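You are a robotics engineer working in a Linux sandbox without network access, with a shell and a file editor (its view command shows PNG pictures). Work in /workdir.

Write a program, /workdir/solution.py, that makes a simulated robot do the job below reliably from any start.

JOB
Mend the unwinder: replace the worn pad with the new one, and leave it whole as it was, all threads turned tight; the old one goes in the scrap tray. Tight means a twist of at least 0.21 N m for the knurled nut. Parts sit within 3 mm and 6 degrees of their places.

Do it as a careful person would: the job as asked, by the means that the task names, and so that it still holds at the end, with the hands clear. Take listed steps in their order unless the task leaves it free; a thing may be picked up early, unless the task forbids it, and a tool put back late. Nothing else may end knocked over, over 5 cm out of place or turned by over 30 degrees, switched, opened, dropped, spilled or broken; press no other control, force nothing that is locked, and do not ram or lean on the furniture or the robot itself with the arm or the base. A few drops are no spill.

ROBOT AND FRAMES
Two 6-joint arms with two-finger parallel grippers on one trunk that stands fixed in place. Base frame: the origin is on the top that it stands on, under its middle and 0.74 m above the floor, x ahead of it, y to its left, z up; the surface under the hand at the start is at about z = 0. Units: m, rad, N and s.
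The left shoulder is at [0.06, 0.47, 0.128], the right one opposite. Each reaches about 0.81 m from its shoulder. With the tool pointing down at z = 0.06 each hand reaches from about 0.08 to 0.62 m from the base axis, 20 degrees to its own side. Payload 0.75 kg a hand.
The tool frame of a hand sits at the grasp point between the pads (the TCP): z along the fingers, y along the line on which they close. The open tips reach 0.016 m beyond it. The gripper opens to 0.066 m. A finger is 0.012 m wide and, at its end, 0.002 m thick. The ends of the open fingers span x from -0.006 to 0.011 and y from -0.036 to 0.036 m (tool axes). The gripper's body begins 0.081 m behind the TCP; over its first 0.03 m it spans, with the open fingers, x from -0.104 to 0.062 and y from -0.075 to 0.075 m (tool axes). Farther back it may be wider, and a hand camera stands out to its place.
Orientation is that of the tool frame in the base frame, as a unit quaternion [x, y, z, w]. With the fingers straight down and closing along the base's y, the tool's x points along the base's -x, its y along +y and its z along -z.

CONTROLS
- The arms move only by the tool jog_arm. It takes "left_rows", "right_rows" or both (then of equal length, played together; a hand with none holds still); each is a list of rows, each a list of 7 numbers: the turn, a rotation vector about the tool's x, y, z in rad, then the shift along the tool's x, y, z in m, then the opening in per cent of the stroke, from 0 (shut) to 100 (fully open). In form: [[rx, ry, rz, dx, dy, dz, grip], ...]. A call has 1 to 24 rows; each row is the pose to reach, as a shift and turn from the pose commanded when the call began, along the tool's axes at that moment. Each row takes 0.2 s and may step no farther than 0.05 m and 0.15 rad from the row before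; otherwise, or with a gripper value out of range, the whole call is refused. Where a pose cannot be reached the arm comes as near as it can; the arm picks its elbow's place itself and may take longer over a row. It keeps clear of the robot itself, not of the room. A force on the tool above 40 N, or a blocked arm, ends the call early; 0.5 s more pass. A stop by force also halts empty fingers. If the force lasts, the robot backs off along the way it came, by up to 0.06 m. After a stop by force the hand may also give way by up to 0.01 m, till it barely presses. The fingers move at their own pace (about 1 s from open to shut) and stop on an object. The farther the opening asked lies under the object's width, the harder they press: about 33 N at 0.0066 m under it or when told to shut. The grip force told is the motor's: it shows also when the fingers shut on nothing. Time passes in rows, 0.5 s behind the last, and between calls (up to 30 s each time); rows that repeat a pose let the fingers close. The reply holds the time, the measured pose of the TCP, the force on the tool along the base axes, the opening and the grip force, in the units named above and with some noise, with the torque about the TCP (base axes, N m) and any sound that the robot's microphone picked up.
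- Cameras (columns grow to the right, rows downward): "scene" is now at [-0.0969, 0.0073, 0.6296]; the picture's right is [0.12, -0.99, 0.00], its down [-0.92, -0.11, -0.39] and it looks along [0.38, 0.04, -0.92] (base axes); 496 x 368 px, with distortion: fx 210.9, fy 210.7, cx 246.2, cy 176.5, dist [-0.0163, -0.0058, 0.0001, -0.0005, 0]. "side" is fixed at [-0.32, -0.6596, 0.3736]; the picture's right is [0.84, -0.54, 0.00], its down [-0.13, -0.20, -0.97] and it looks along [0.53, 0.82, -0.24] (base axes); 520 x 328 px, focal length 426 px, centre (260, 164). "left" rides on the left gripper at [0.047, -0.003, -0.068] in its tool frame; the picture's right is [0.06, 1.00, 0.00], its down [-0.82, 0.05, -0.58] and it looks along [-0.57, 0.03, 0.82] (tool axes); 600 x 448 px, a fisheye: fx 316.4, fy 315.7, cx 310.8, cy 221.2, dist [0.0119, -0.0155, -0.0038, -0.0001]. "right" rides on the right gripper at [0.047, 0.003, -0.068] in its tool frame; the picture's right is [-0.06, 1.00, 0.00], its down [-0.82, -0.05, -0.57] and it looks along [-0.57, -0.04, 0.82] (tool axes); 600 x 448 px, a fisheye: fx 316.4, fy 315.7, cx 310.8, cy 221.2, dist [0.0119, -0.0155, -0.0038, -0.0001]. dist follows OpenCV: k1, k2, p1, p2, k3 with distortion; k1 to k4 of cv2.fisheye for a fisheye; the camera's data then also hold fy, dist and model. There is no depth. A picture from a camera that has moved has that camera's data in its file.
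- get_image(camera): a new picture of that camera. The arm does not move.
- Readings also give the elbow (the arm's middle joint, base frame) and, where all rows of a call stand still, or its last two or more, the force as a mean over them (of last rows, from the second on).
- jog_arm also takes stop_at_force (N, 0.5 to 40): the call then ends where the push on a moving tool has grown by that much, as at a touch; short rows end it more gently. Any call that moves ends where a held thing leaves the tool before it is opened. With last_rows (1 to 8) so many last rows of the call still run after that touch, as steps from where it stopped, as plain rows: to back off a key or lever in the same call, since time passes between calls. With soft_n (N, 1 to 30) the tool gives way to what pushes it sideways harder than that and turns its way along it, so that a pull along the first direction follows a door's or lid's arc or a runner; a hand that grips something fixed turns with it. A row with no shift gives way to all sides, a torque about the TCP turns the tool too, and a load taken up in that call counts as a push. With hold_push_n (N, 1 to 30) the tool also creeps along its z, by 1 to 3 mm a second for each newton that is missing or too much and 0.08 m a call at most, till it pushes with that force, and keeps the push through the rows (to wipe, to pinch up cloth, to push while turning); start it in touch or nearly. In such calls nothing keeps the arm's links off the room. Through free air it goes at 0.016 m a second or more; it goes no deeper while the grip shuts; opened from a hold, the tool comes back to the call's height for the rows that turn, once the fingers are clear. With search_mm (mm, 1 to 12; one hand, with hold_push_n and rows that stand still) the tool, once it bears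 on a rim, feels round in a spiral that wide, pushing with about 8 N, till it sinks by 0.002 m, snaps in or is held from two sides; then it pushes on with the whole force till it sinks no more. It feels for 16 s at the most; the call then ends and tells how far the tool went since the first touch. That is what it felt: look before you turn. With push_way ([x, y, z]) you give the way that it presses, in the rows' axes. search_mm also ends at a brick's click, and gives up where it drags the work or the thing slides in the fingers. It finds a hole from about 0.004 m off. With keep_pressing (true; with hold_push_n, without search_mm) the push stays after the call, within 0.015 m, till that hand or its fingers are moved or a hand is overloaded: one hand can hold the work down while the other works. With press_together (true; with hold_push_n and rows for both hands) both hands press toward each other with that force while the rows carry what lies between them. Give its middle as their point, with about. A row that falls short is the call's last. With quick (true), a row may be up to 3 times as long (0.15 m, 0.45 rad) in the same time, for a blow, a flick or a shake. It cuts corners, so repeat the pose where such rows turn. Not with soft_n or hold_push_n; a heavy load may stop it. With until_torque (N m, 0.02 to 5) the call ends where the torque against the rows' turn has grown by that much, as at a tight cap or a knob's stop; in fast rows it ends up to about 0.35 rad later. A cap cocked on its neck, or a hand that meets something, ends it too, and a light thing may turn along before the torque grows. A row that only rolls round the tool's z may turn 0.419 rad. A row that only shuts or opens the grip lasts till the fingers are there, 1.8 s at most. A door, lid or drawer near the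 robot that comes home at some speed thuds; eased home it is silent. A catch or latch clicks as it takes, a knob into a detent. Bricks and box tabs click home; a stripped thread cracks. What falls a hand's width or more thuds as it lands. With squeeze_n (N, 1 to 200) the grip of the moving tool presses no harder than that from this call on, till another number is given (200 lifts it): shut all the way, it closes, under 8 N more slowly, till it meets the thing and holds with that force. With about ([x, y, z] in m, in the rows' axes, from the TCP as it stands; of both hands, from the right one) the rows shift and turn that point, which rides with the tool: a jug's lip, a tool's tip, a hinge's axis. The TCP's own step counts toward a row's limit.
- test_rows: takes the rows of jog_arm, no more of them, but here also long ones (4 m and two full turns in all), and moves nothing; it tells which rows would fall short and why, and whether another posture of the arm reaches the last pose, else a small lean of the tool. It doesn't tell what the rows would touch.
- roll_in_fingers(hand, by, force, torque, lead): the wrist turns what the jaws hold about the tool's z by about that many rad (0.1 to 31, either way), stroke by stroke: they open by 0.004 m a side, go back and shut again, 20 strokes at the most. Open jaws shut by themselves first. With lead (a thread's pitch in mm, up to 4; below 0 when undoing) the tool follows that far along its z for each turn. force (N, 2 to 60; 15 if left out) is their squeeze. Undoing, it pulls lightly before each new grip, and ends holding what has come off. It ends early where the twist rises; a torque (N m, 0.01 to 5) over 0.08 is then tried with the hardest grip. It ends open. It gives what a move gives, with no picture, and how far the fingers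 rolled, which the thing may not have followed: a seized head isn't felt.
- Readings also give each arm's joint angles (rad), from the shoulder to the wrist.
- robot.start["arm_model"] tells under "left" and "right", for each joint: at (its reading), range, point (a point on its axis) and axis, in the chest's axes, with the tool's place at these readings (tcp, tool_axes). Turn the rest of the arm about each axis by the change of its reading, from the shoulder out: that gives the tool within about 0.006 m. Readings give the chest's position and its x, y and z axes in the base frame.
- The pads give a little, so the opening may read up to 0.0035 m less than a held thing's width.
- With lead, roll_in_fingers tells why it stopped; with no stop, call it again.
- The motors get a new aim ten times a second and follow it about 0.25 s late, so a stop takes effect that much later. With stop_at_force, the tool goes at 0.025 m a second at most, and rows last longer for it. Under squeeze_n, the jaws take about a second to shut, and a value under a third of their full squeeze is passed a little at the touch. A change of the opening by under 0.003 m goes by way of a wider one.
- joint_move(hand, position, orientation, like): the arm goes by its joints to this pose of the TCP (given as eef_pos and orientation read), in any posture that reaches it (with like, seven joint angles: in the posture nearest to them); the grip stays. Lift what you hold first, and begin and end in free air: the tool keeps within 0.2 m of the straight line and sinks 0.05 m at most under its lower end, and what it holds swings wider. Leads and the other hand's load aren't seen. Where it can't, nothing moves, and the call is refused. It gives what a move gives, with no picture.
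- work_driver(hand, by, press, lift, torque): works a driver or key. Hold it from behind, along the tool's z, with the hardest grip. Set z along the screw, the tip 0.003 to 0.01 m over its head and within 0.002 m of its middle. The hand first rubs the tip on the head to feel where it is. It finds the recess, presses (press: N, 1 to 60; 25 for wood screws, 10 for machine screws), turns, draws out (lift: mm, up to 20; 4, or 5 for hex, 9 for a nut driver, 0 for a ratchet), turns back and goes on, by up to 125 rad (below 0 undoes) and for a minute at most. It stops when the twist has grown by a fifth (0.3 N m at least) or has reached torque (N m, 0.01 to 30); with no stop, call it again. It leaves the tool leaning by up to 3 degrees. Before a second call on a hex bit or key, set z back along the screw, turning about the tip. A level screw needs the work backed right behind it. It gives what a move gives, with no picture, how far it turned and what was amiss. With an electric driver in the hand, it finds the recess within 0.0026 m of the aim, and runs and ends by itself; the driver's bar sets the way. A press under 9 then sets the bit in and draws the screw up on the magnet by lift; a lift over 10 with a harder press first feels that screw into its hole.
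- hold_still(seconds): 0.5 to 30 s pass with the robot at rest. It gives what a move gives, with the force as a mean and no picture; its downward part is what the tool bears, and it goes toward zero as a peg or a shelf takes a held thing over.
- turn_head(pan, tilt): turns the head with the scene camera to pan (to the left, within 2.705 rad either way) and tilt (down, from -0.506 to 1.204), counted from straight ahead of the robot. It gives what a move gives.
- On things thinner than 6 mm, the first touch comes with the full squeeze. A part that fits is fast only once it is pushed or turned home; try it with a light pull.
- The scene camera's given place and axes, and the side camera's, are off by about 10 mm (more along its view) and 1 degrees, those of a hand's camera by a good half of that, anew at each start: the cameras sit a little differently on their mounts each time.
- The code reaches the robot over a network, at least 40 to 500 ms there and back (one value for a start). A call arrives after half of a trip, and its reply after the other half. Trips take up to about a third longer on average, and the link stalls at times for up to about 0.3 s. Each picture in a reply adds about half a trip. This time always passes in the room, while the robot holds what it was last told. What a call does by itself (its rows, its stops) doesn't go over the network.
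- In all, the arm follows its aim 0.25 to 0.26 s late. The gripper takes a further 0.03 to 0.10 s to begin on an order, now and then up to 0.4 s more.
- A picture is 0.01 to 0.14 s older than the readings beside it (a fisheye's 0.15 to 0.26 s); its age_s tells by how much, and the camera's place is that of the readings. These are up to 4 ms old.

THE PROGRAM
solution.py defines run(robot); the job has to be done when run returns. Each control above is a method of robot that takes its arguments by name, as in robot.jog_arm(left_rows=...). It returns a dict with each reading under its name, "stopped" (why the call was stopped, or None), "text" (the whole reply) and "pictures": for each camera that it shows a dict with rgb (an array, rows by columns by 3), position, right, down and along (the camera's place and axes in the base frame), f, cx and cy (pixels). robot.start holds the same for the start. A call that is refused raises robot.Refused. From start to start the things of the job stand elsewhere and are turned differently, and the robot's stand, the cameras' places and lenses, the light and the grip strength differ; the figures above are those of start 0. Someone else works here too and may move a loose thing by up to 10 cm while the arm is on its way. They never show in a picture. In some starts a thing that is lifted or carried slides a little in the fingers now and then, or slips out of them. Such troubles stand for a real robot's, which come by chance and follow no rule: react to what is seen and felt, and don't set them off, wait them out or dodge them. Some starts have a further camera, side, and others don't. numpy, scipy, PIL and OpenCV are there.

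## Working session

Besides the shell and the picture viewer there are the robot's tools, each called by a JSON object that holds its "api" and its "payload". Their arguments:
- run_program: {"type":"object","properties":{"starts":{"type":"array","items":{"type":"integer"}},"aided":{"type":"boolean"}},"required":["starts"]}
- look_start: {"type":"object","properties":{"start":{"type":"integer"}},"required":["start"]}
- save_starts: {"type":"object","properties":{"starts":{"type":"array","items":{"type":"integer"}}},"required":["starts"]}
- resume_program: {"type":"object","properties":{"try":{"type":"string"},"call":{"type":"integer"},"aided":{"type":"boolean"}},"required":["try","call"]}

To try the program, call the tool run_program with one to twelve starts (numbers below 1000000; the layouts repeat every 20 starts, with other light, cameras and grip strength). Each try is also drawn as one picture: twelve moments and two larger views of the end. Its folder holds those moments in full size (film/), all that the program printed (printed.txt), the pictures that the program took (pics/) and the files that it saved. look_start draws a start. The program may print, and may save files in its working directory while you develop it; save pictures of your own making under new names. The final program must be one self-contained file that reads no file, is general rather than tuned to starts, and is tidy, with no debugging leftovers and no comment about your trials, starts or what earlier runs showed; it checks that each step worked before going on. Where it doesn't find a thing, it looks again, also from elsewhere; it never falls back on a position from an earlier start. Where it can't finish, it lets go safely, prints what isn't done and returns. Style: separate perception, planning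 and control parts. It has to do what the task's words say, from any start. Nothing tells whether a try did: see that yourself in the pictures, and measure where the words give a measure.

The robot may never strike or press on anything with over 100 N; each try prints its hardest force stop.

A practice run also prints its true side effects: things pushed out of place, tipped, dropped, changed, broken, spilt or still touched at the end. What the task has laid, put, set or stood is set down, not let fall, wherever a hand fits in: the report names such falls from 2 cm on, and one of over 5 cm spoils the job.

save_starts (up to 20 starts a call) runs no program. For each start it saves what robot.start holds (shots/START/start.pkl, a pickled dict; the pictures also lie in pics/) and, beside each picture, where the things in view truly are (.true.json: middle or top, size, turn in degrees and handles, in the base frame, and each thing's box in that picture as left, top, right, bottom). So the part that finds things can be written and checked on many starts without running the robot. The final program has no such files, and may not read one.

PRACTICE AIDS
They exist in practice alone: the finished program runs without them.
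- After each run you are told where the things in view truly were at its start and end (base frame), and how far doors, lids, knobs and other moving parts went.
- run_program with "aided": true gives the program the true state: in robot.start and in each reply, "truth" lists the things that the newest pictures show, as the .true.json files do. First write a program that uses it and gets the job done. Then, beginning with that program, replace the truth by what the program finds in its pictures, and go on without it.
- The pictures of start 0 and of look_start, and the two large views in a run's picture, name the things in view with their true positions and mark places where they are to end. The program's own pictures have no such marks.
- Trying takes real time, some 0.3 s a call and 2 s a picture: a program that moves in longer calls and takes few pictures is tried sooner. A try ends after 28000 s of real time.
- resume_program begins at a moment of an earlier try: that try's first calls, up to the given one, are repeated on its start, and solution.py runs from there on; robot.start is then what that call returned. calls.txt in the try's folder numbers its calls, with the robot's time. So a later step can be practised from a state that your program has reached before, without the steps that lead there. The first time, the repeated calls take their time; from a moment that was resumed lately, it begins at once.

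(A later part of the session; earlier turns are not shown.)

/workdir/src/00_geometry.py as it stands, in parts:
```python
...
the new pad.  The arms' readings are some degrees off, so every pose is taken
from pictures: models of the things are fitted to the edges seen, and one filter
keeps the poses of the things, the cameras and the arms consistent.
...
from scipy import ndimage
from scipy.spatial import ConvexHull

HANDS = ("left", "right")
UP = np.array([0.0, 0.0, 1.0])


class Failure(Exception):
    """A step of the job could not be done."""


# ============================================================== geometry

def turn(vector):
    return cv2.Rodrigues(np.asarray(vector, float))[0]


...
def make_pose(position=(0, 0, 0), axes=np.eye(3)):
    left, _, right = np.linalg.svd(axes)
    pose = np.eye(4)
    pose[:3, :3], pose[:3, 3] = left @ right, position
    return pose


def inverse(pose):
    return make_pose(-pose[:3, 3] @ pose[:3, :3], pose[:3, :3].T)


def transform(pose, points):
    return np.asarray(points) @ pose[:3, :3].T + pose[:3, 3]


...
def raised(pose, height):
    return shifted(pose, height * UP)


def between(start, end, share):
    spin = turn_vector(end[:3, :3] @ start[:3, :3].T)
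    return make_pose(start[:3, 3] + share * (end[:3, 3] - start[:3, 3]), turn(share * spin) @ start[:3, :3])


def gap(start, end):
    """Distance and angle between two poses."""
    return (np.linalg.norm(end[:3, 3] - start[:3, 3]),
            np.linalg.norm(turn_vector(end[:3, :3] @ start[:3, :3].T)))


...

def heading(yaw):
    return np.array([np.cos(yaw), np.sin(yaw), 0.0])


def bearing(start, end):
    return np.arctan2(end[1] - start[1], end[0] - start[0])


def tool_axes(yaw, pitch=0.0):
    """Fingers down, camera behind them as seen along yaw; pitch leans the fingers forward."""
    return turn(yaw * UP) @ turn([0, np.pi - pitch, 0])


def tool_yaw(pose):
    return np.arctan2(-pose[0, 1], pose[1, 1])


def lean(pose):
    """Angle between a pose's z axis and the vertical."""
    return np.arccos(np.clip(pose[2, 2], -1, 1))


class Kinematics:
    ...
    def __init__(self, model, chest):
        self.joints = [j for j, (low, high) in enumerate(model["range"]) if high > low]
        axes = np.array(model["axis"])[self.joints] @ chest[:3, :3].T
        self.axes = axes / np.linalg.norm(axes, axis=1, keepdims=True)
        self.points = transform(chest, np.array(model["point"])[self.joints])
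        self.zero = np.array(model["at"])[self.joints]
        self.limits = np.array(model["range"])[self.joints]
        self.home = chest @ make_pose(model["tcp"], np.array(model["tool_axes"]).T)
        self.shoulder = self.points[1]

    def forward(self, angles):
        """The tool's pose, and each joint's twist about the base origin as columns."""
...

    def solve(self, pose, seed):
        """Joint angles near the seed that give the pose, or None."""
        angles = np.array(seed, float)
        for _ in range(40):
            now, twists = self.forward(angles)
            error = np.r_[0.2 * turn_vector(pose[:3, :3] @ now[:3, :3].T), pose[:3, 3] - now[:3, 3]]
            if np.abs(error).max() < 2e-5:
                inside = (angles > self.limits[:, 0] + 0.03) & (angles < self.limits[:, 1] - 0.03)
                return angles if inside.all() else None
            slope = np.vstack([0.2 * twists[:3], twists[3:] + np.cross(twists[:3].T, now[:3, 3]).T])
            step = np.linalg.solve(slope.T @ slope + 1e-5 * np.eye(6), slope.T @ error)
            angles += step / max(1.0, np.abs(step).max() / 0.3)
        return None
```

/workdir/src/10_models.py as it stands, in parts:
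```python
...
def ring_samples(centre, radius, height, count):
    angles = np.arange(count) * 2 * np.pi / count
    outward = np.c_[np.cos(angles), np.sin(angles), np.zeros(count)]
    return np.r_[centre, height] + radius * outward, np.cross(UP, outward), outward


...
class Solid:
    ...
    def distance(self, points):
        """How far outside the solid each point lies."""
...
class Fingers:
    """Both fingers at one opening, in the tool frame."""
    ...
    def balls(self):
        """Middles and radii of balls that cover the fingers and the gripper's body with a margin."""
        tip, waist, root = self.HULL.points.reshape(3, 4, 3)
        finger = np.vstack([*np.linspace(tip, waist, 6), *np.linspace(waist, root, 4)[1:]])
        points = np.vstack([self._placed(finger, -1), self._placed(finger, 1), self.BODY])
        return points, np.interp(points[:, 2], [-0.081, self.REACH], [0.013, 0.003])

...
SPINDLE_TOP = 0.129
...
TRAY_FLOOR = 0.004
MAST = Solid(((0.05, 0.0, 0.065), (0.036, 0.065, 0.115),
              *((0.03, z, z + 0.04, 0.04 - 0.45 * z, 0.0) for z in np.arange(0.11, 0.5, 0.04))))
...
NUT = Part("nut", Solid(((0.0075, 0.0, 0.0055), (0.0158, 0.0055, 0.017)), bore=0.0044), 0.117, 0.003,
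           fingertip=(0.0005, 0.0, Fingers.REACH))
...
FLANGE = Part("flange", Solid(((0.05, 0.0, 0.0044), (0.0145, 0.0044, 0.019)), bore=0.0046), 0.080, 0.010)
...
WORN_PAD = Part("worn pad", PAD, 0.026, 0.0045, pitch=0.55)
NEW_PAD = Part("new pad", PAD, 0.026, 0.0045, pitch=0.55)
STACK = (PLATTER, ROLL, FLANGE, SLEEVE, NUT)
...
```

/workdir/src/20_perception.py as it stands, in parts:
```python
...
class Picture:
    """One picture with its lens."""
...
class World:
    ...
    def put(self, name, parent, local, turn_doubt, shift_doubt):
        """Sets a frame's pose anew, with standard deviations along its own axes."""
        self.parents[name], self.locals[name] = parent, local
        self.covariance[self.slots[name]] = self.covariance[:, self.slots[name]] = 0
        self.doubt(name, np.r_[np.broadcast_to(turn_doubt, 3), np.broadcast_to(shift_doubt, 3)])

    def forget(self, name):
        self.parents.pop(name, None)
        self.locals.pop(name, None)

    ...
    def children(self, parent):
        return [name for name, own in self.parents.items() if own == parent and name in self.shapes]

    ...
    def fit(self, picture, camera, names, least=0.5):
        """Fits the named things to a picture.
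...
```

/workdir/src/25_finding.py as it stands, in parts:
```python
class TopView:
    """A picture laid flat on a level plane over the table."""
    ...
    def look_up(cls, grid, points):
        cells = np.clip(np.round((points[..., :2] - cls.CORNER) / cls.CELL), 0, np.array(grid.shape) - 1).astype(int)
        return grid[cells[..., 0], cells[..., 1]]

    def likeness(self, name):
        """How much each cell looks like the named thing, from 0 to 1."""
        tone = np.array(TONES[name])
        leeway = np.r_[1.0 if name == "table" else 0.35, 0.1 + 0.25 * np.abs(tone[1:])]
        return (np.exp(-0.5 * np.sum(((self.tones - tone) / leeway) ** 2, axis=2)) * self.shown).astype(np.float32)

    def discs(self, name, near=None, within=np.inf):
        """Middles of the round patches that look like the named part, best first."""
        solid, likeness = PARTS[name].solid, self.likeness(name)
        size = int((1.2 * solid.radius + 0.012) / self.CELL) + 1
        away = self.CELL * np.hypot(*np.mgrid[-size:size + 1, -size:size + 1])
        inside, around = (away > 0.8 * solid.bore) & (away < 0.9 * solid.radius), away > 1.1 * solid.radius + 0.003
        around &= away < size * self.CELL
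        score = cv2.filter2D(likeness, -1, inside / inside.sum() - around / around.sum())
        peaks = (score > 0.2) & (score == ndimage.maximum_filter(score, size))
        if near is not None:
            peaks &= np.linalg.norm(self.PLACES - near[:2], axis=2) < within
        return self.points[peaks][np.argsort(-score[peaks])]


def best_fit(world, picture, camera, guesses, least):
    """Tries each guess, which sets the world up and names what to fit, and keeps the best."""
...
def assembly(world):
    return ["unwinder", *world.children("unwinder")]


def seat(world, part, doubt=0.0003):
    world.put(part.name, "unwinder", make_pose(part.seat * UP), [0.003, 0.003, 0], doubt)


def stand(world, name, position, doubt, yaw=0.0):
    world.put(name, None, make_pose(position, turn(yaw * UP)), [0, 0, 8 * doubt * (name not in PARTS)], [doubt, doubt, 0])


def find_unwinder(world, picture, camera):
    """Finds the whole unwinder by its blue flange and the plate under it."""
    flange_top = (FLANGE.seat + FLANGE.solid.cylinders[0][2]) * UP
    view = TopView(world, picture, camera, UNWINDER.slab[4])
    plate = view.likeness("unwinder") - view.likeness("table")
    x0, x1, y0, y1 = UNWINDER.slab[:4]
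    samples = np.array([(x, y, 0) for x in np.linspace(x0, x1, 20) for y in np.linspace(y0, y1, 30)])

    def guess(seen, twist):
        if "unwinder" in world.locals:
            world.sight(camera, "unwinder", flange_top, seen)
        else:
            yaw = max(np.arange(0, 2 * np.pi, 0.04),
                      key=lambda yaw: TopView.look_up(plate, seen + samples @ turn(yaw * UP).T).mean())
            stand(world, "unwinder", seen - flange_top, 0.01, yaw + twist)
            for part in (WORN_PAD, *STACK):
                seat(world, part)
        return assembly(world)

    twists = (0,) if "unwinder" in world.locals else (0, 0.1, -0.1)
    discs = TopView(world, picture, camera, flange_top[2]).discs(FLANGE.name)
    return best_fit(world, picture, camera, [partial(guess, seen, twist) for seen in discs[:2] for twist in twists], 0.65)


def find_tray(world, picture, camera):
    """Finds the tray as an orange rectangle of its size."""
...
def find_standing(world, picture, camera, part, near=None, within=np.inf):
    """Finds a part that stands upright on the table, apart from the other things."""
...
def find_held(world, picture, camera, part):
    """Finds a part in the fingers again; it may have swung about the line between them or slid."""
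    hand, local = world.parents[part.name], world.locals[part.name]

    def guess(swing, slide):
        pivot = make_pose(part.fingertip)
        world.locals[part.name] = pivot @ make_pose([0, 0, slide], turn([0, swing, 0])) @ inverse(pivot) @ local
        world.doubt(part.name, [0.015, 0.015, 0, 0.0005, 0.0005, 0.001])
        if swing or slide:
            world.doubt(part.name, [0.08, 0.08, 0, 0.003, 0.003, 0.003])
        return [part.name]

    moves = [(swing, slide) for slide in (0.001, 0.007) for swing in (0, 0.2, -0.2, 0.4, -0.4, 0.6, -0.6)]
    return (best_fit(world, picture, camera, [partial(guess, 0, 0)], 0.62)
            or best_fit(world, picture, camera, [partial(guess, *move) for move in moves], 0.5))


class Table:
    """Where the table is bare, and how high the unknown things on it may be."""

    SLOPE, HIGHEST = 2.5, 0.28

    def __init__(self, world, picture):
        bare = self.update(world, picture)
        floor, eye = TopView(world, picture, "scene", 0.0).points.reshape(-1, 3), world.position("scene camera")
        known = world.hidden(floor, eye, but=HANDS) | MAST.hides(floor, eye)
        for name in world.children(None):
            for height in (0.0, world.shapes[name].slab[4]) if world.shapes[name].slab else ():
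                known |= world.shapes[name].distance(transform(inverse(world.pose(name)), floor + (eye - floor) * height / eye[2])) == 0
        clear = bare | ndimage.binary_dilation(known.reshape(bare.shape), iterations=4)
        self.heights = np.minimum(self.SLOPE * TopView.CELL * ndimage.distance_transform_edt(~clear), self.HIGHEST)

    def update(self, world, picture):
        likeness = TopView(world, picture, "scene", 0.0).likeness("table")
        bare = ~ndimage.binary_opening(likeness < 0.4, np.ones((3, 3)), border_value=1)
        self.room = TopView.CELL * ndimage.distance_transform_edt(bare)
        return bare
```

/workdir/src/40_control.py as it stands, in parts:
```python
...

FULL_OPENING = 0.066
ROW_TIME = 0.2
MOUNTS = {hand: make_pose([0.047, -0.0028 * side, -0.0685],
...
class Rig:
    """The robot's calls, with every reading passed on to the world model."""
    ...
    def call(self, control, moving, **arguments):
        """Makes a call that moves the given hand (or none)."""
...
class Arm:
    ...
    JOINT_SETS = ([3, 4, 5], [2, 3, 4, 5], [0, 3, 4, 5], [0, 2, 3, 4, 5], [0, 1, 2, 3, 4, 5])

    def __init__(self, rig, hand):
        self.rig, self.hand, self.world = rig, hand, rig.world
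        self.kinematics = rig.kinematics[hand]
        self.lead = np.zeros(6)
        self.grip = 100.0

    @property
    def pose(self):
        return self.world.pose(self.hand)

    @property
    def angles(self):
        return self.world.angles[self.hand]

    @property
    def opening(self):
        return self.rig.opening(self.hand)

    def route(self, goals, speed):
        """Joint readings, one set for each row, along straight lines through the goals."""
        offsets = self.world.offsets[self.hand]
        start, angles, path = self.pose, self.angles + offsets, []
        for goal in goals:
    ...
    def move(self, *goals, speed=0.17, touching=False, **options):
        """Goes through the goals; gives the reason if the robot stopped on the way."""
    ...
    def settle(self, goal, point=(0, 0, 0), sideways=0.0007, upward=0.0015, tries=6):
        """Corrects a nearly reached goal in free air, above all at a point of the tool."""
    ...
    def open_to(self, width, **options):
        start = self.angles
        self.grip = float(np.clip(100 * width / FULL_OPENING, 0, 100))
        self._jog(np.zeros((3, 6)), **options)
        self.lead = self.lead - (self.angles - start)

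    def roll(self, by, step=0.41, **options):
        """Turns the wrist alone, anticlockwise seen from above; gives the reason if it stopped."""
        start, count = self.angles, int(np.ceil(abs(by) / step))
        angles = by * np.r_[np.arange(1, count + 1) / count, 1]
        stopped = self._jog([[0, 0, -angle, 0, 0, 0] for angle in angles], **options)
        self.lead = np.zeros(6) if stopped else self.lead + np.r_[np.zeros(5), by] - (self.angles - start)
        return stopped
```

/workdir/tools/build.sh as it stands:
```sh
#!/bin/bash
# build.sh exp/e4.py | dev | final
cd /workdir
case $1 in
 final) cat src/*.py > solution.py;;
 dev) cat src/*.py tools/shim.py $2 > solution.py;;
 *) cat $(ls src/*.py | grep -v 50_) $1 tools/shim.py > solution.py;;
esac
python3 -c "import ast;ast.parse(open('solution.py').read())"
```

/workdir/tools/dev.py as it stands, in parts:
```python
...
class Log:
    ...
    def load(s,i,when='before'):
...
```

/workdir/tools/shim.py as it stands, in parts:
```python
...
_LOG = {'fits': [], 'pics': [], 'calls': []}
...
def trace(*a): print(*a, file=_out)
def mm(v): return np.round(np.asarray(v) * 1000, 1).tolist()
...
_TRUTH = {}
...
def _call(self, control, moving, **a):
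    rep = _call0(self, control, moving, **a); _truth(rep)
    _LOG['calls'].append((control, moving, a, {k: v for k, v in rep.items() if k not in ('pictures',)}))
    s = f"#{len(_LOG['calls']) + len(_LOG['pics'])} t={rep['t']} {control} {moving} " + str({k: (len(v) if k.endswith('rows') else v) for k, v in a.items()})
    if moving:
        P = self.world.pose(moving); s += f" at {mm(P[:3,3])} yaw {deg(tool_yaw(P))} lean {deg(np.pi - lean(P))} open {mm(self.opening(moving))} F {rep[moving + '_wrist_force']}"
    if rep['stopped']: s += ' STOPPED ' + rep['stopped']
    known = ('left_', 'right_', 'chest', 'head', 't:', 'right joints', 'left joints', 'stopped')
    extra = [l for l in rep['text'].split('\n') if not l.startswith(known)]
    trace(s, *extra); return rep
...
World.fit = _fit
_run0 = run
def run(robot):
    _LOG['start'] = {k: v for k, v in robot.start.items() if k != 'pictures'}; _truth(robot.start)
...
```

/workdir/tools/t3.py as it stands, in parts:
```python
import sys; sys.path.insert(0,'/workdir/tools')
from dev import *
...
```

```bash
cd /workdir && python3 - <<'E'
s=open('src/00_geometry.py').read()
s=s.replace('''        self.shoulder = self.points[1]
''','''        self.shoulder = self.points[1]
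        self.senses = np.sign([self.axes[0] @ UP, -self.axes[5] @ self.home[:3, 2]])  # of waist and roll, seen from above
''')
s=s.replace('''    def solve(self, pose, seed):
        """Joint angles near the seed that give the pose, or None."""
        angles = np.array(seed, float)
''','''    def solve(self, pose, seed=None):
        """Joint angles near the seed (or with the elbow up) that give the pose, or None."""
        swing = bearing(self.shoulder, pose[:3, 3])
        waist, roll = self.senses * [swing, wrapped(tool_yaw(pose) - swing)]
        angles = np.array([waist, 0.2, 1.5, 0.0, 1.2, roll] if seed is None else seed)
''')
s=s.replace('''def heading(yaw):''','''def wrapped(angle):
    return (angle + np.pi) % (2 * np.pi) - np.pi


def heading(yaw):''')
s=s.replace('''class Failure(Exception):
    """A step of the job could not be done."""
''','''class Failure(Exception):
    """A step of the job could not be done."""


class Mishap(Failure):
    """A step went wrong in a way that another try may put right."""
''')
open('src/00_geometry.py','w').write(s)

s=open('src/25_finding.py').read()
s=s.replace('''    def discs(self, name, near=None, within=np.inf):
        """Middles of the round patches that look like the named part, best first."""''','''    def discs(self, name, near=None, within=np.inf, on_table=True):
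        """Middles of the round patches that look like the named part, best first."""''')
s=s.replace('''        if near is not None:
            peaks &=''','''        if on_table:
            peaks &= cv2.filter2D(self.likeness("table"), -1, around / around.sum()) > 0.15
        if near is not None:
            peaks &=''')
s=s.replace(".discs(FLANGE.name)",".discs(FLANGE.name, on_table=False)")
s=s.replace('''    hand, local = world.parents[part.name], world.locals[part.name]
''','''    local = world.locals[part.name]
''')
s=s.replace('''class Table:''','''def find_on_spindle(world, picture, camera, part, height):
    """Measures a part that should sit on the spindle near the given height."""
    def guess(rise):
        world.put(part.name, "unwinder", make_pose((height + rise) * UP), [0.02, 0.02, 0], [0.0007, 0.0007, 0.002])
        return [part.name]

    return best_fit(world, picture, camera, [partial(guess, rise) for rise in (0, 0.004)], 0.6)


class Table:''')
open('src/25_finding.py','w').write(s)

s=open('src/40_control.py').read()
s=s.replace('''    @property
    def opening(self):
        return self.rig.opening(self.hand)
''','''    @property
    def twist(self):
        """How far the wrist is rolled from its middle, anticlockwise seen from above."""
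        return self.kinematics.senses[1] * self.angles[5]

    @property
    def opening(self):
        return self.rig.opening(self.hand)
''')
s=s.replace('''        self.lead = np.zeros(6) if stopped else self.lead + np.r_[np.zeros(5), by] - (self.angles - start)
''','''        asked = np.r_[np.zeros(5), self.kinematics.senses[1] * by]
        self.lead = np.zeros(6) if stopped else self.lead + asked - (self.angles - start)
''')
open('src/40_control.py','w').write(s)
E
cat > src/30_planning.py <<'E'


# ============================================================== planning

def grip_pose(part, position, yaw):
    axes = tool_axes(yaw, part.pitch)
    return make_pose(position + part.hold * UP - axes @ part.fingertip, axes)


def carrying_pose(world, part, position, yaw):
    """The tool's pose that has the held part upright at the position."""
    tool = inverse(world.locals[part.name])
    return make_pose(position, turn((yaw - tool_yaw(tool)) * UP)) @ tool


def open_width(part):
    return min(part.width + 0.018, FULL_OPENING)


def at_height(pose, height):
    return raised(pose, height - pose[2, 3])


def along(poses, step=0.02):
    """Poses at short steps on the straight lines through the given ones."""
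    return [between(start, end, share) for start, end in zip(poses, poses[1:])
            for share in np.linspace(0, 1, int(max(gap(start, end)[0], 0.1 * gap(start, end)[1]) / step) + 2)]


class Planner:
    """Chooses hands, grips, parking places and routes."""

    LEAST_ELBOW = 0.6  # a straighter arm is hard to steer

    def __init__(self, world, table):
        self.world, self.table = world, table

    def outward(self, hand, position):
        return bearing(self.world.kinematics[hand].shoulder, position)

    def hands_by_reach(self, position):
        """Both hands, the nearer first; the left wins a near tie."""
        return sorted(HANDS, key=lambda hand: np.linalg.norm(self.world.kinematics[hand].shoulder - position)
                      + 0.04 * HANDS.index(hand))

    def reaches(self, hand, poses):
        angles = None
        for pose in poses:
            angles = self.world.kinematics[hand].solve(pose, angles)
            if angles is None or angles[2] < self.LEAST_ELBOW or angles[4] < 0.15:
                return False
        return True

    def clearance(self, hand, poses, opening, ignoring=()):
        """The least room left round the gripper and its load in these poses; below 0 it is too tight."""
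        middles, radii = Fingers(opening).balls()
        for name in self.world.children(hand):
            rim = transform(self.world.locals[name], ring_samples([0, 0], self.world.shapes[name].radius, 0.002, 24)[0])
            middles, radii = np.vstack([middles, rim]), np.r_[radii, np.full(len(rim), 0.002)]
        points, radii = np.vstack([transform(pose, middles) for pose in poses]), np.tile(radii, len(poses))
        heights = TopView.look_up(self.table.heights, points)
        room = np.minimum(np.where(heights > 0, (points[:, 2] - heights) / self.table.SLOPE, np.inf), MAST.distance(points))
        for name in {*self.world.children(None), *self.world.children("unwinder")} - set(ignoring):
            room = np.minimum(room, self.world.shapes[name].distance(transform(inverse(self.world.pose(name)), points)))
        if other(hand) not in ignoring:
            beside = transform(self.world.pose(other(hand)), self.world.shapes[other(hand)].balls()[0])
            room = np.minimum(room, cKDTree(beside).query(points, distance_upper_bound=0.06)[0] - 0.012)
        return np.min(room - radii)

    def route(self, hand, goal):
        """Poses that lead to the goal: up or down to a clear level, across, and on to the goal."""
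        start, opening = self.world.pose(hand), self.world.shapes[hand].opening
        wanted = min(0.012, self.clearance(hand, [start, goal], opening)) - 0.002
        usual = max(start[2, 3], goal[2, 3])
        for level in sorted([usual, *np.arange(0.07, 0.34, 0.015)], key=lambda level: abs(level - usual)):
            poses = [start, at_height(start, level), at_height(goal, level), goal]
            if self.reaches(hand, along(poses[1:], 0.1)) and self.clearance(hand, along(poses), opening) >= wanted:
                return poses[1:]
        raise Failure(f"the {hand} hand has no clear way to {np.round(goal[:3, 3], 3)}")

    def rest_pose(self, hand):
        return make_pose(self.world.kinematics[hand].shoulder * [1, 1, 0] + [0.16, 0, 0.32], tool_axes(0))

    def watch_pose(self, hand):
        """From here the hand's camera sees the whole spindle, out of the other hand's way."""
        spindle = self.world.position("unwinder")
        yaw = self.outward(hand, spindle)
        return make_pose(spindle - 0.155 * heading(yaw) + 0.16 * UP, tool_axes(yaw, 0.75))

    def overlook_poses(self, hand, position):
        """Poses from which the hand's camera sees the table round a position."""
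        yaws = self.outward(hand, position) + np.array([0, 0.7, -0.7, 1.5, -1.5])
        poses = [make_pose(position * [1, 1, 0] - 0.09 * heading(yaw) + 0.17 * UP, tool_axes(yaw, 0.1)) for yaw in yaws]
        return [pose for pose in poses if self.reaches(hand, [pose]) and self.clearance(hand, [pose], FULL_OPENING) > 0]

    def _best_yaw(self, hand, position, pose_at, opening, ignoring, yaws):
        """Of the yaws, the first with ample room on the way down to its pose, else the one with the most."""
        best, most = None, -0.001
        for yaw in yaws:
            poses = [raised(pose_at(yaw), height) for height in (0.11, 0.07, 0.04, 0.02, 0.01, 0.0)]
            room = min(self.clearance(hand, poses, opening, ignoring), 0.006)
            if room > most + 0.0005 and self.reaches(hand, poses[::5]):
                best, most = yaw, room
            if most == 0.006:
                break
        return best

    def grip_yaw(self, hand, part):
        """The tool's yaw for gripping a part where it stands, or None."""
        position = self.world.position(part.name)
        yaws = self.outward(hand, position) + np.array(sorted(np.arange(-15, 16) * 0.1, key=abs))
        return self._best_yaw(hand, position, partial(grip_pose, part, position), open_width(part),
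                              [part.name, other(hand)], yaws)

    def spindle_yaw(self, hand, part):
        """The tool's yaw for moving a part along the spindle, or None."""
        position = self.world.position("unwinder") + part.seat * UP
        yaws = self.outward(hand, position) + np.array([0, 0.25, -0.25, 0.5, -0.5])
        ends = [raised(grip_pose(part, position, yaws[0]), height) for height in (0, SPINDLE_TOP + 0.02 - part.seat)]
        if not self.reaches(hand, ends):
            return None
        ignoring = [*assembly(self.world), other(hand)]
        room = [min(self.clearance(hand, [grip_pose(part, position, yaw)], open_width(part), ignoring), 0.006) for yaw in yaws]
        return yaws[np.argmax(room)]

    def tray_yaw(self, hand):
        """The tool's yaw that lets the fingers open along the tray's length."""
        tray = self.world.pose("tray")
        outward = self.outward(hand, tray[:3, 3])
        return outward + 0.5 * wrapped(2 * (bearing([0, 0], tray[:2, 0]) - outward))

    def parking_place(self, hand, part):
        """A bare place near the spindle where the held part can be set down and gripped again."""
        world, radius = self.world, part.solid.radius
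        places = np.dstack([TopView.PLACES, np.zeros(self.table.room.shape)])[::4, ::4]
        places = places[self.table.room[::4, ::4] > max(radius + 0.02, 0.045)]
        for name in set(world.children(None)) - {"unwinder", "tray"}:
            apart = 0.13 if name == NEW_PAD.name else radius + world.shapes[name].radius + 0.04
            places = places[np.linalg.norm(places - world.position(name), axis=1) > apart]
        reach = np.linalg.norm(places[:, :2] - world.kinematics[hand].shoulder[:2], axis=1)
        cost = np.linalg.norm(places - world.position("unwinder"), axis=1) + 4 * np.maximum(np.abs(reach - 0.34) - 0.1, 0)
        for place in places[np.argsort(cost)][:300]:
            pose = carrying_pose(world, part, place, self.outward(hand, place))
            poses = [raised(pose, height) for height in (0.15, 0.1, 0.06, 0.03, 0.0)]
            if self.clearance(hand, poses, open_width(part)) > 0.012 and self.reaches(hand, poses[::4]):
                return place
        raise Failure(f"there is no free place for the {part.name}")
E
python3 - <<'E'
s=open('/workdir/src/00_geometry.py').read()
s=s.replace("from scipy.spatial import ConvexHull","from scipy.spatial import ConvexHull, cKDTree")
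s=s.replace('''UP = np.array([0.0, 0.0, 1.0])
''','''UP = np.array([0.0, 0.0, 1.0])
FULL_OPENING = 0.066


def other(hand):
    return HANDS[1 - HANDS.index(hand)]
''')
open('/workdir/src/00_geometry.py','w').write(s)
s=open('/workdir/src/40_control.py').read()
s=s.replace("FULL_OPENING = 0.066\n","")
open('/workdir/src/40_control.py','w').write(s)
E
cat > src/50_job.py <<'E'


# =============================================================== the job

THREAD_PITCH = 0.00125
STROKE = 5.4  # of the wrist, when it turns the nut
CLEAR_HEIGHT = SPINDLE_TOP + 0.018  # for fingertips and loads that pass over the spindle


class Job:
    """The steps of the repair; each checks its own result."""

    def __init__(self, robot):
        self.rig = Rig(robot)
        self.world, self.arms = self.rig.world, self.rig.arms
        self.table = self.plan = None

    # ---- looking

    def scene_picture(self, pan=0.0):
        if np.abs(np.subtract(self.rig.reading["head pan, tilt"], [pan, 1.15])).max() > 0.02 or self.table is None:
            self.rig.call("turn_head", None, pan=pan, tilt=1.15)
            self.world.forget("scene camera")
        picture = self.rig.picture("scene")
        if "scene camera" not in self.world.locals:
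            self.world.put("scene camera", None, picture.told_pose, 0.017, 0.01)
            if "unwinder" in self.world.locals:
                self.world.fit(picture, "scene", assembly(self.world), 0.65)
        return picture

    def look(self, hand):
        """Takes a picture with a hand's camera and brings the hand's pose in line with the unwinder."""
        picture = self.rig.picture(hand)
        self.world.fit(picture, hand, assembly(self.world), 0.6)
        return picture

    def survey(self):
        """Calibrates the hands' cameras and finds the unwinder, the tray, the new pad and the free table."""
        for hand, arm in self.arms.items():
            arm.move(rest_pose(arm.kinematics))
            for width in (0.02, FULL_OPENING):
                arm.open_to(width)
                self.world.fit(self.rig.picture(hand), hand, [hand])
        for pan in (0.0, 0.4, -0.4):
            picture = self.scene_picture(pan)
            if find_unwinder(self.world, picture, "scene"):
                break
        else:
            raise Failure("the unwinder was not found")
        find_tray(self.world, picture, "scene")
        find_standing(self.world, picture, "scene", NEW_PAD)
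        self.plan = Planner(self.world, Table(self.world, picture))
        for hand in HANDS:
            for height in (0.06, 0.1, 0.03):
                self.travel(hand, raised(self.plan.watch_pose(hand), height))
                if find_unwinder(self.world, self.rig.picture(hand), hand):
                    break
            else:
                raise Failure(f"the {hand} hand's camera does not find the unwinder")
            self.watch(hand)
            self.look(hand)
        self.table = self.plan.table = Table(self.world, picture)

    def search_table(self, part):
        """Finds a part that stands on the table, looking farther and farther from where it was."""
        known = part.name in self.world.locals
        near = self.world.position(part.name if known else "unwinder")
        for within in (0.14, 0.6):
            for hand in self.plan.hands_by_reach(near)[:1 if within < 0.2 else 2]:
                for pose in self.plan.overlook_poses(hand, near)[:3]:
                    self.make_way(hand, near)
                    self.travel(hand, pose)
                    if find_standing(self.world, self.rig.picture(hand), hand, part, near, within):
                        return
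            if find_standing(self.world, self.scene_picture(), "scene", part, near, within):
                return
        raise Failure(f"the {part.name} was not found standing on the table")

    def follow(self, part, *cameras):
        """Checks that the part is still held, and finds where it now sits in the fingers."""
        hand = self.world.parents[part.name]
        if abs(self.arms[hand].opening - part.width) > 0.006:
            raise Mishap(f"the {part.name} has left the fingers")
        near = np.linalg.norm(self.world.position(part.name)[:2] - self.world.position("unwinder")[:2]) < 0.05
        found = [find_held(self.world, self.look(camera) if near else self.rig.picture(camera), camera, part)
                 for camera in cameras or [hand]]
        if not any(found):
            raise Mishap(f"the {part.name} is not seen in the fingers")

    # ---- moving

    def travel(self, hand, goal):
        stopped = self.arms[hand].move(*self.plan.route(hand, goal))
        if stopped:
            raise Mishap(f"the {hand} hand was stopped on its way: {stopped}")

    def watch(self, hand):
        pose = self.plan.watch_pose(hand)
        if gap(self.arms[hand].pose, pose)[0] > 0.02:
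            if self.arms[hand].opening < 0.06:
                self.arms[hand].open_to(FULL_OPENING)
            self.travel(hand, pose)

    def make_way(self, hand, position):
        """Takes the other hand away from a place where this one is to work."""
        idle = other(hand)
        if np.linalg.norm((self.arms[idle].pose[:3, 3] - position)[:2]) < 0.22:
            self.travel(idle, rest_pose(self.arms[idle].kinematics))

    def rise(self, hand, height, speed=0.06):
        """Lifts the fingertips straight up to a height."""
        arm = self.arms[hand]
        if arm.pose[2, 3] - Fingers.REACH < height - 0.004:
            arm.move(at_height(arm.pose, height + Fingers.REACH), speed=speed)

    def on_axis(self, part, height, yaw, offset=(0, 0, 0)):
        return carrying_pose(self.world, part, self.world.position("unwinder") + offset + height * UP, yaw)

    def height_of(self, part):
        return self.world.position(part.name)[2]

    def off_axis(self, part):
        return np.linalg.norm((self.world.position(part.name) - self.world.position("unwinder"))[:2])

    # ---- gripping

    def reach_round(self, hand, part, yaw, find):
        """Brings the open fingers down round a part from just above it; find looks for it anew."""
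        arm = self.arms[hand]
        above = part.solid.height - part.hold + 0.008

        def grip():
            return grip_pose(part, self.world.position(part.name), yaw)

        arm.move(raised(grip(), above + 0.006), speed=0.07)
        find()
        arm.settle(raised(grip(), above), part.fingertip, 0.0012, 0.003, tries=3)
        arm.move(raised(grip(), 0.002), speed=0.03)
        find()
        arm.settle(grip(), part.fingertip, 0.001)

    def close_on(self, hand, part, **options):
        arm = self.arms[hand]
        arm.open_to(0, **options)
        if not -0.0045 < arm.opening - part.width < 0.0015:
            raise Mishap(f"the fingers did not close on the {part.name}")

    def attach(self, hand, part):
        """From here on the part is taken to move with the hand, midway between the fingers."""
        local = inverse(self.world.pose(hand)) @ self.world.pose(part.name)
        local[1, 3] = 0
        self.world.put(part.name, hand, local, [0.02, 0.02, 0], 0.0012)

    def pick_up(self, part):
        """Lifts a part off the table with a hand that also reaches the spindle."""
        for _ in range(3):
            if part.name not in self.world.locals:
                self.search_table(part)
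            position = self.world.position(part.name)
            choices = [(hand, self.plan.grip_yaw(hand, part)) for hand in self.plan.hands_by_reach(position)
                       if self.plan.spindle_yaw(hand, part) is not None]
            hand, yaw = next((choice for choice in choices if choice[1] is not None), (None, None))
            if hand is None:
                raise Failure(f"no hand can get at the {part.name}")

            def find():
                if not find_standing(self.world, self.rig.picture(hand), hand, part, position, 0.025):
                    raise Mishap(f"the {part.name} is no longer where it was")

            self.make_way(hand, position)
            self.arms[hand].open_to(open_width(part))
            self.travel(hand, raised(grip_pose(part, position, yaw), 0.075))
            if not find_standing(self.world, self.rig.picture(hand), hand, part, position, 0.14):
                self.search_table(part)
            elif np.linalg.norm(self.world.position(part.name) - position) < 0.012:
                break
        else:
            raise Mishap(f"the {part.name} is not where it seemed to be")
        self.reach_round(hand, part, self.plan.grip_yaw(hand, part) or yaw, find)
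        self.close_on(hand, part)
        self.attach(hand, part)
        self.arms[hand].move(raised(self.arms[hand].pose, 0.025), speed=0.04)
        self.follow(part)

    def reach_for_top(self, hand, part):
        """Puts the open fingers round the topmost part on the spindle; gives the tool's yaw."""
        yaw = self.plan.spindle_yaw(hand, part)
        if yaw is None:
            raise Failure(f"the {hand} hand cannot reach the spindle")
        self.watch(other(hand))
        self.arms[hand].open_to(open_width(part))
        grip = grip_pose(part, self.world.position(part.name), yaw)
        self.travel(hand, at_height(grip, CLEAR_HEIGHT + 0.01 + Fingers.REACH))
        self.look(hand)
        self.reach_round(hand, part, yaw, partial(self.look, hand))
        return yaw

    def draw_off(self, hand, part):
        """Takes the topmost part off the spindle."""
        yaw = self.reach_for_top(hand, part)
        if part is NUT:
            self.unscrew(hand)
        else:
            self.close_on(hand, part)
            self.attach(hand, part)
        self.lift_clear(part, yaw)

    def lift_clear(self, part, yaw):
        hand = self.world.parents[part.name]
        for _ in range(3):
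            if self.arms[hand].move(self.on_axis(part, CLEAR_HEIGHT, yaw), speed=0.03, touching=True):
                raise Mishap(f"the {part.name} sticks on the spindle")
            self.follow(part, hand, other(hand))
            if self.height_of(part) > SPINDLE_TOP + 0.009:
                return
        raise Mishap(f"the {part.name} does not come clear of the spindle")

    # ---- setting down

    def lower_onto(self, part, position, yaw):
        """Lowers the held part until it bears on what is at the position."""
        arm = self.arms[self.world.parents[part.name]]
        for depth in (0.002, 0.004, 0.006):
            arm.move(carrying_pose(self.world, part, position - depth * UP, yaw), speed=0.02, touching=True)
            if self.height_of(part) < position[2] + 0.0012:
                break

    def set_down(self, part, position, yaw):
        """Stands the held part at a position on the table or in the tray, and lets go."""
        hand = self.world.parents[part.name]
        arm = self.arms[hand]
        self.travel(hand, carrying_pose(self.world, part, position + 0.04 * UP, yaw))
        self.follow(part)
        arm.move(carrying_pose(self.world, part, position + 0.012 * UP, yaw), speed=0.05)
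        self.lower_onto(part, position, yaw)
        place = self.world.position(part.name) * [1, 1, 0] + position[2] * UP
        arm.open_to(min(part.width + 0.012, FULL_OPENING))
        stand(self.world, part.name, place, 0.003)
        self.rise(hand, 0.075)
        if not best_fit(self.world, self.rig.picture(hand), hand, [lambda: [part.name]], 0.55):
            raise Mishap(f"the {part.name} does not stand where it was set down")

    def park(self, part):
        hand = self.world.parents[part.name]
        self.table.update(self.world, self.scene_picture())
        place = self.plan.parking_place(hand, part)
        self.set_down(part, place, self.plan.outward(hand, place))

    def scrap(self, part):
        hand = self.world.parents[part.name]
        find_tray(self.world, self.scene_picture(), "scene")
        yaw = self.plan.tray_yaw(hand)
        self.travel(hand, carrying_pose(self.world, part, self.world.position("tray") - 0.06 * heading(yaw) + 0.11 * UP, yaw))
        find_tray(self.world, self.rig.picture(hand), hand)
        self.set_down(part, self.world.position("tray") + TRAY_FLOOR * UP, self.plan.tray_yaw(hand))

    def start_on_spindle(self, part):
        """Brings the held part's bore over the end that it goes on, and a little way down; gives the tool's yaw."""
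        hand = self.world.parents[part.name]
        arm, yaw = self.arms[hand], self.plan.spindle_yaw(hand, part)
        self.watch(other(hand))
        self.travel(hand, self.on_axis(part, CLEAR_HEIGHT + 0.005, yaw))
        self.follow(part, hand, other(hand))
        arm.move(self.on_axis(part, SPINDLE_TOP + 0.01, yaw), speed=0.04)
        if part.entry < SPINDLE_TOP:
            arm.settle(self.on_axis(part, SPINDLE_TOP + 0.008, yaw), part.fingertip, 0.003, 0.004)
            arm.move(self.on_axis(part, part.entry + 0.012, yaw), speed=0.04)
        offsets = [0 * UP] * 3 + [size * heading(2.4 * step) for step, size in enumerate(np.linspace(0.0007, 0.002, 9))]
        for offset in offsets:
            for cameras in ((other(hand), hand), ()):
                arm.settle(self.on_axis(part, part.entry + 0.006, yaw, offset), self.world.locals[part.name][:3, 3],
                           0.0015 if cameras else 0.0006, 0.002)
                if cameras:
                    self.follow(part, *cameras)
            arm.move(self.on_axis(part, part.entry - 0.007, yaw, offset), speed=0.02, touching=True)
            self.follow(part, other(hand))
            if self.height_of(part) < part.entry - 0.0022 and self.off_axis(part) < 0.0025:
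                return yaw
            arm.move(self.on_axis(part, part.entry + 0.007, yaw), speed=0.03, touching=True)
        raise Mishap(f"the {part.name} does not go on the spindle")

    def slide_home(self, part, yaw):
        """Carries a part down the spindle to its seat and lets go."""
        hand = self.world.parents[part.name]
        arm = self.arms[hand]
        if arm.move(self.on_axis(part, part.seat + 0.006, yaw), speed=0.025, touching=True, stop_at_force=25):
            raise Mishap(f"the {part.name} sticks on the spindle")
        self.follow(part, other(hand))
        self.lower_onto(part, self.world.position("unwinder") + part.seat * UP, yaw)
        arm.open_to(min(part.width + 0.012, FULL_OPENING))
        seat(self.world, part)
        self.rise(hand, CLEAR_HEIGHT + 0.005)
        if not self.is_seated(part, other(hand)):
            raise Mishap(f"the {part.name} does not sit in its place")

    def is_seated(self, part, camera):
        found = find_on_spindle(self.world, self.look(camera), camera, part, part.seat)
        return found and abs(self.height_of(part) - part.seat) < 0.002 and lean(self.world.pose(part.name)) < 0.07

    # ---- the nut

    def grip_nut(self, hand, twist, **options):
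        """Winds the open hand to a twist and closes it on the nut."""
        arm = self.arms[hand]
        arm.roll(twist - arm.twist)
        arm.settle(grip_pose(NUT, self.world.position(NUT.name), tool_yaw(arm.pose)), NUT.fingertip, 0.001, 0.002, tries=4)
        self.close_on(hand, NUT, **options)

    def release_nut(self, hand, turned):
        """Lets go of the nut and measures its height on the thread."""
        expected = self.height_of(NUT) + THREAD_PITCH * turned / (2 * np.pi)
        self.arms[hand].open_to(NUT.width + 0.011)
        self.world.put(NUT.name, "unwinder", make_pose(max(expected, NUT.seat) * UP), 0.003, [0.0003, 0.0003, 0.001])
        self.world.fit(self.look(other(hand)), other(hand), [NUT.name])

    def comes_along(self, hand):
        """Pulls lightly at what the hand grips, and tells whether it follows."""
        arm = self.arms[hand]
        start = arm.pose
        arm.move(raised(start, 0.008), speed=0.02, touching=True)
        if arm.pose[2, 3] > start[2, 3] + 0.003:
            return True
        arm.move(raised(arm.pose, -0.001), speed=0.02, touching=True)
        return False

    def unscrew(self, hand):
        """Turns the nut off its thread, and ends holding it."""
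        arm = self.arms[hand]
        for _ in range(16):
            self.grip_nut(hand, -STROKE / 2)
            local = inverse(arm.pose) @ self.world.pose(NUT.name)
            if arm.roll(STROKE):
                raise Mishap("the nut does not turn")
            if self.height_of(NUT) > SPINDLE_TOP - 0.0075 and self.comes_along(hand):
                self.world.put(NUT.name, hand, local, [0.02, 0.02, 0], 0.0012)
                arm.move(self.on_axis(NUT, SPINDLE_TOP + 0.008, tool_yaw(arm.pose)), speed=0.03, touching=True)
                arm.roll(-arm.twist)
                return
            self.release_nut(hand, STROKE)
        raise Failure("the nut does not come off")

    def screw_on(self, hand):
        raise Failure("not written")

    # ---- the steps

    def take_off(self, part, put_away):
        hand = self.plan.hands_by_reach(self.world.position("tray" if part is WORN_PAD else "unwinder"))[0]
        self.draw_off(hand, part)
        put_away(part)

    def put_on(self, part):
        self.pick_up(part)
        yaw = self.start_on_spindle(part)
        if part is NUT:
            self.screw_on(self.world.parents[part.name])
        else:
            self.slide_home(part, yaw)

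    def withdraw(self):
        for hand, arm in self.arms.items():
            self.travel(hand, rest_pose(arm.kinematics))


def run(robot):
    job = Job(robot)
    job.survey()
    for part in reversed(STACK):
        job.take_off(part, job.park)
    job.take_off(WORN_PAD, job.scrap)
    for part in (NEW_PAD, *STACK):
        job.put_on(part)
    job.withdraw()
E
python3 - <<'E'
s=open('/workdir/src/30_planning.py').read()
a=s.index("    def rest_pose"); b=s.index("    def watch_pose")
s=s[:a]+s[b:]
s=s.replace("def open_width(part):",'''def rest_pose(kinematics):
    return make_pose(kinematics.shoulder * [1, 1, 0] + [0.16, 0, 0.32], tool_axes(0))


def open_width(part):''')
open('/workdir/src/30_planning.py','w').write(s)
E
cat > exp/x1.py <<'E'

def _screw_on(self, hand):
    arm=self.arms[hand]; w=self.world; R=self.rig
    def note(tag): trace('NUT',tag,'est',mm(w.position('nut')),'twist',round(arm.twist,3),'lead',mm(arm.lead[5]),'Mz',R.reading[hand+'_moment'][2],'grip',R.reading[hand+'_grip_force'],{k:_TRUTH.get('knurled nut',{}).get(k) for k in ('centre','yaw','tilt')})
    note('start'); arm.roll(-STROKE/2-arm.twist,step=0.2); self.follow(NUT,other(hand)); note('first')
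    for k in range(4):
        if not self.comes_along(hand): break
        note('free'); arm.move(self.on_axis(NUT,SPINDLE_TOP-0.002,tool_yaw(arm.pose)),speed=0.02,touching=True); arm.roll(STROKE/2-arm.twist)
        arm.move(self.on_axis(NUT,SPINDLE_TOP-0.008,tool_yaw(arm.pose)),speed=0.02,touching=True); note('down'); arm.roll(-STROKE,step=0.3); self.follow(NUT,other(hand)); note('turned')
    self.release_nut(hand,0); note('released')
    for k in range(12):
        self.grip_nut(hand,STROKE/2,squeeze_n=8); t=arm.twist; st=arm.roll(-STROKE,until_torque=0.12); note('stroke'); self.release_nut(hand,arm.twist-t); note('rel')
        if st: break
    self.grip_nut(hand,1.0,squeeze_n=200)
    for k in range(40):
        arm.roll(-0.025); note('step')
        if k%8==7: self.look(other(hand)); note('seen')
    self.release_nut(hand,0); self.rise(hand,0.16)
Job.screw_on=_screw_on
E
python3 - <<'E'
s=open('/workdir/tools/shim.py').read()
s=s.replace("_run0 = run\n",'''def _wrap(name):
    f = getattr(Job, name)
    def g(self, *a, **k):
        trace('==', name, *[getattr(x, 'name', x if isinstance(x, str) else '') for x in a]); return f(self, *a, **k)
    setattr(Job, name, g)
if 'Job' in globals():
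    for _n in ('survey', 'search_table', 'pick_up', 'draw_off', 'unscrew', 'park', 'scrap', 'start_on_spindle', 'slide_home', 'screw_on', 'withdraw', 'recover', 'tighten', 'inspect'):
        if hasattr(Job, _n): _wrap(_n)
_init0 = Failure.__init__
def _finit(self, *a): trace('!!', type(self).__name__, *a); _init0(self, *a)
Failure.__init__ = _finit
_run0 = run
''')
s=s.replace("s = f\"#{len(_LOG['calls']) + len(_LOG['pics'])} t={rep['t']} {control} {moving} \" + str({k: (len(v) if k.endswith('rows') else v) for k, v in a.items()})","s = f\"#{len(_LOG['calls']) + len(_LOG['pics'])} t={rep['t']} {control.replace('jog_arm', '')} {moving} \" + ' '.join(str(len(v)) if k.endswith('rows') else f'{k}={v}' for k, v in a.items())")
s=s.replace("'right joints', 'left joints', 'stopped')","'right joints', 'left joints', 'stopped', 'stops so far')")
open('/workdir/tools/shim.py','w').write(s)
E
sed -i 's#dev) cat src/\*.py tools/shim.py $2#dev) cat src/*.py $2 tools/shim.py#' tools/build.sh; tools/build.sh dev exp/x1.py
cat > tools/fake.py <<'E'
# dry run of the planning with an ideal robot and no pictures: fake.py starts...
import sys; sys.path.insert(0,'/workdir/tools')
from dev import *
import time,traceback
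def dry(i,verbose=False):
    st=pickle.load(open(f'/workdir/shots/{i}/start.pkl','rb')); rig=Rig(types.SimpleNamespace(start=st)); w=rig.world; p=Picture(st['pictures']['scene'])
    w.put('scene camera',None,p.told_pose,0.017,0.01); find_unwinder(w,p,'scene'); find_tray(w,p,'scene'); find_standing(w,p,'scene',NEW_PAD)
    tb=Table(w,p); P=Planner(w,tb); out=[]; t0=time.time()
    def jump(h,pose,op=None): w.angles[h]=w.kinematics[h].solve(pose); w.shapes[h]=Fingers(op or w.shapes[h].opening)
    def go(h,pose,op=None):
        if op: w.shapes[h]=Fingers(op)
        r=P.route(h,pose); jump(h,pose); return r
    for h in HANDS: w.offsets[h]*=0; jump(h,rest_pose(w.kinematics[h]))
    for h in HANDS: go(h,raised(P.watch_pose(h),.06)); go(h,P.watch_pose(h))
    S=w.position('unwinder')
    for part in (*STACK[::-1],WORN_PAD):
        h=P.hands_by_reach(w.position('tray' if part is WORN_PAD else 'unwinder'))[0]; y=P.spindle_yaw(h,part); go(other(h),P.watch_pose(other(h)),.066)
        g=grip_pose(part,w.position(part.name),y); go(h,at_height(g,CLEAR_HEIGHT+.026),open_width(part))
        w.put(part.name,h,inverse(g)@w.pose(part.name),0,0); jump(h,carrying_pose(w,part,S+CLEAR_HEIGHT*UP,y),part.width)
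        if part is WORN_PAD: pl=w.position('tray'); yy=P.tray_yaw(h); go(h,carrying_pose(w,part,pl-.06*heading(yy)+.11*UP,yy))
        else: pl=P.parking_place(h,part); yy=P.outward(h,pl)
        g=carrying_pose(w,part,pl+.04*UP,yy); go(h,g); stand(w,part.name,pl,.003); jump(h,at_height(g,.091))
        out.append(f"{h[0]}{np.round(pl[:2]*100).astype(int)}{int(np.degrees(y-P.outward(h,S))) or ''}")
    for part in (NEW_PAD,*STACK):
        pos=w.position(part.name); ch=[(h,P.grip_yaw(h,part)) for h in P.hands_by_reach(pos) if P.spindle_yaw(h,part) is not None]; h,y=next(c for c in ch if c[1] is not None)
        if np.linalg.norm((w.position(other(h))-pos)[:2])<.22: go(other(h),rest_pose(w.kinematics[other(h)]))
        g=grip_pose(part,pos,y); go(h,raised(g,.075),open_width(part)); out.append(f"{h[0]}{int(np.degrees(y-P.outward(h,pos)))}")
        w.put(part.name,h,inverse(g)@w.pose(part.name),0,0); jump(h,raised(g,.025),part.width); go(other(h),P.watch_pose(other(h)),.066)
        g=carrying_pose(w,part,S+(CLEAR_HEIGHT+.005)*UP,P.spindle_yaw(h,part)); go(h,g); seat(w,part); jump(h,at_height(g,CLEAR_HEIGHT+.021))
    for h in HANDS: go(h,rest_pose(w.kinematics[h]))
    print(i,*out,round(time.time()-t0,1),flush=True)
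for i in map(int,sys.argv[1:]):
    try: dry(i)
    except Exception as e: print(i,'FAIL',repr(e),traceback.extract_tb(e.__traceback__)[1].lineno)
E
python3 tools/fake.py $(seq 0 19)
```

```text
0 FAIL Failure('the left hand has no clear way to [-0.158  0.135  0.066]') 22
1 FAIL Failure('the left hand has no clear way to [-0.158  0.135  0.066]') 22
2 l[35 15] l[32 22] l[ 7 16] l[25 27] l[38 31] r[ 30 -22] l-11 l0 l0 l0 l0 l0 1.4
3 r[  5 -19] r[ 12 -23] r[ -6 -17] r[ 26 -21] r[ 37 -27] r[ 21 -33] l-11 r0 r0 r0 r0 r0 1.2
4 FAIL Failure('the left hand has no clear way to [0.133 0.074 0.084]') 22
5 l[26 21] l[24 28] l[ 0 17] l[-7 27] l[30 45] r[ 29 -22] l-11 l0 l0 l0 l0 l0 1.4
6 l[38 20] l[31 22] l[23 28] l[37 28] l[44 38] r[ 38 -22] l-11 l0 l0 l0 l0 l0 1.6
7 FAIL Failure('the left hand has no clear way to [-0.098  0.17   0.066]') 22
8 FAIL Failure('the right hand has no clear way to [ 0.156 -0.05   0.192]') 29
9 l[30 21] l[26 27] l[ 1 17] l[13  9] l[34 34] r[ 29 -21] l-11 l0 l0 l0 l0 l0 2.0
10 l[25 21] l[31 17] l[25 32] l[-1 17] l[-8 27] r[ 28 -22] l-11 l0 l0 l0 l0 l0 1.9
11 FAIL Failure('the left hand has no clear way to [-0.134  0.147  0.08 ]') 22
12 l[30 10] l[10 14] l[ 0 17] l[31 29] l[-10  28] r[ 24 -29] l-11 l0 l0 l0 l0 l0 3.5
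13 l[30 19] l[17 20] l[24 28] l[35 34] l[-6 25] r[ 29 -23] l-11 l0 l0 l0 l0 l0 1.9
14 FAIL Failure('the left hand has no clear way to [-0.146  0.147  0.066]') 22
15 FAIL Failure('the left hand has no clear way to [0.157 0.074 0.064]') 22
16 FAIL Failure('the left hand has no clear way to [0.06  0.182 0.08 ]') 22
17 FAIL Failure('the left hand has no clear way to [-0.158  0.135  0.08 ]') 22
18 l[25 22] l[18 22] l[ 8 19] l[24 31] l[36 35] r[ 30 -21] l40 l0 l0 l0 l0 l0 1.4
19 l[31 11] l[31 19] l[ 5 17] l[24 26] l[35 32] r[ 25 -26] l11 l0 l0 l0 l0 l0 2.9
```

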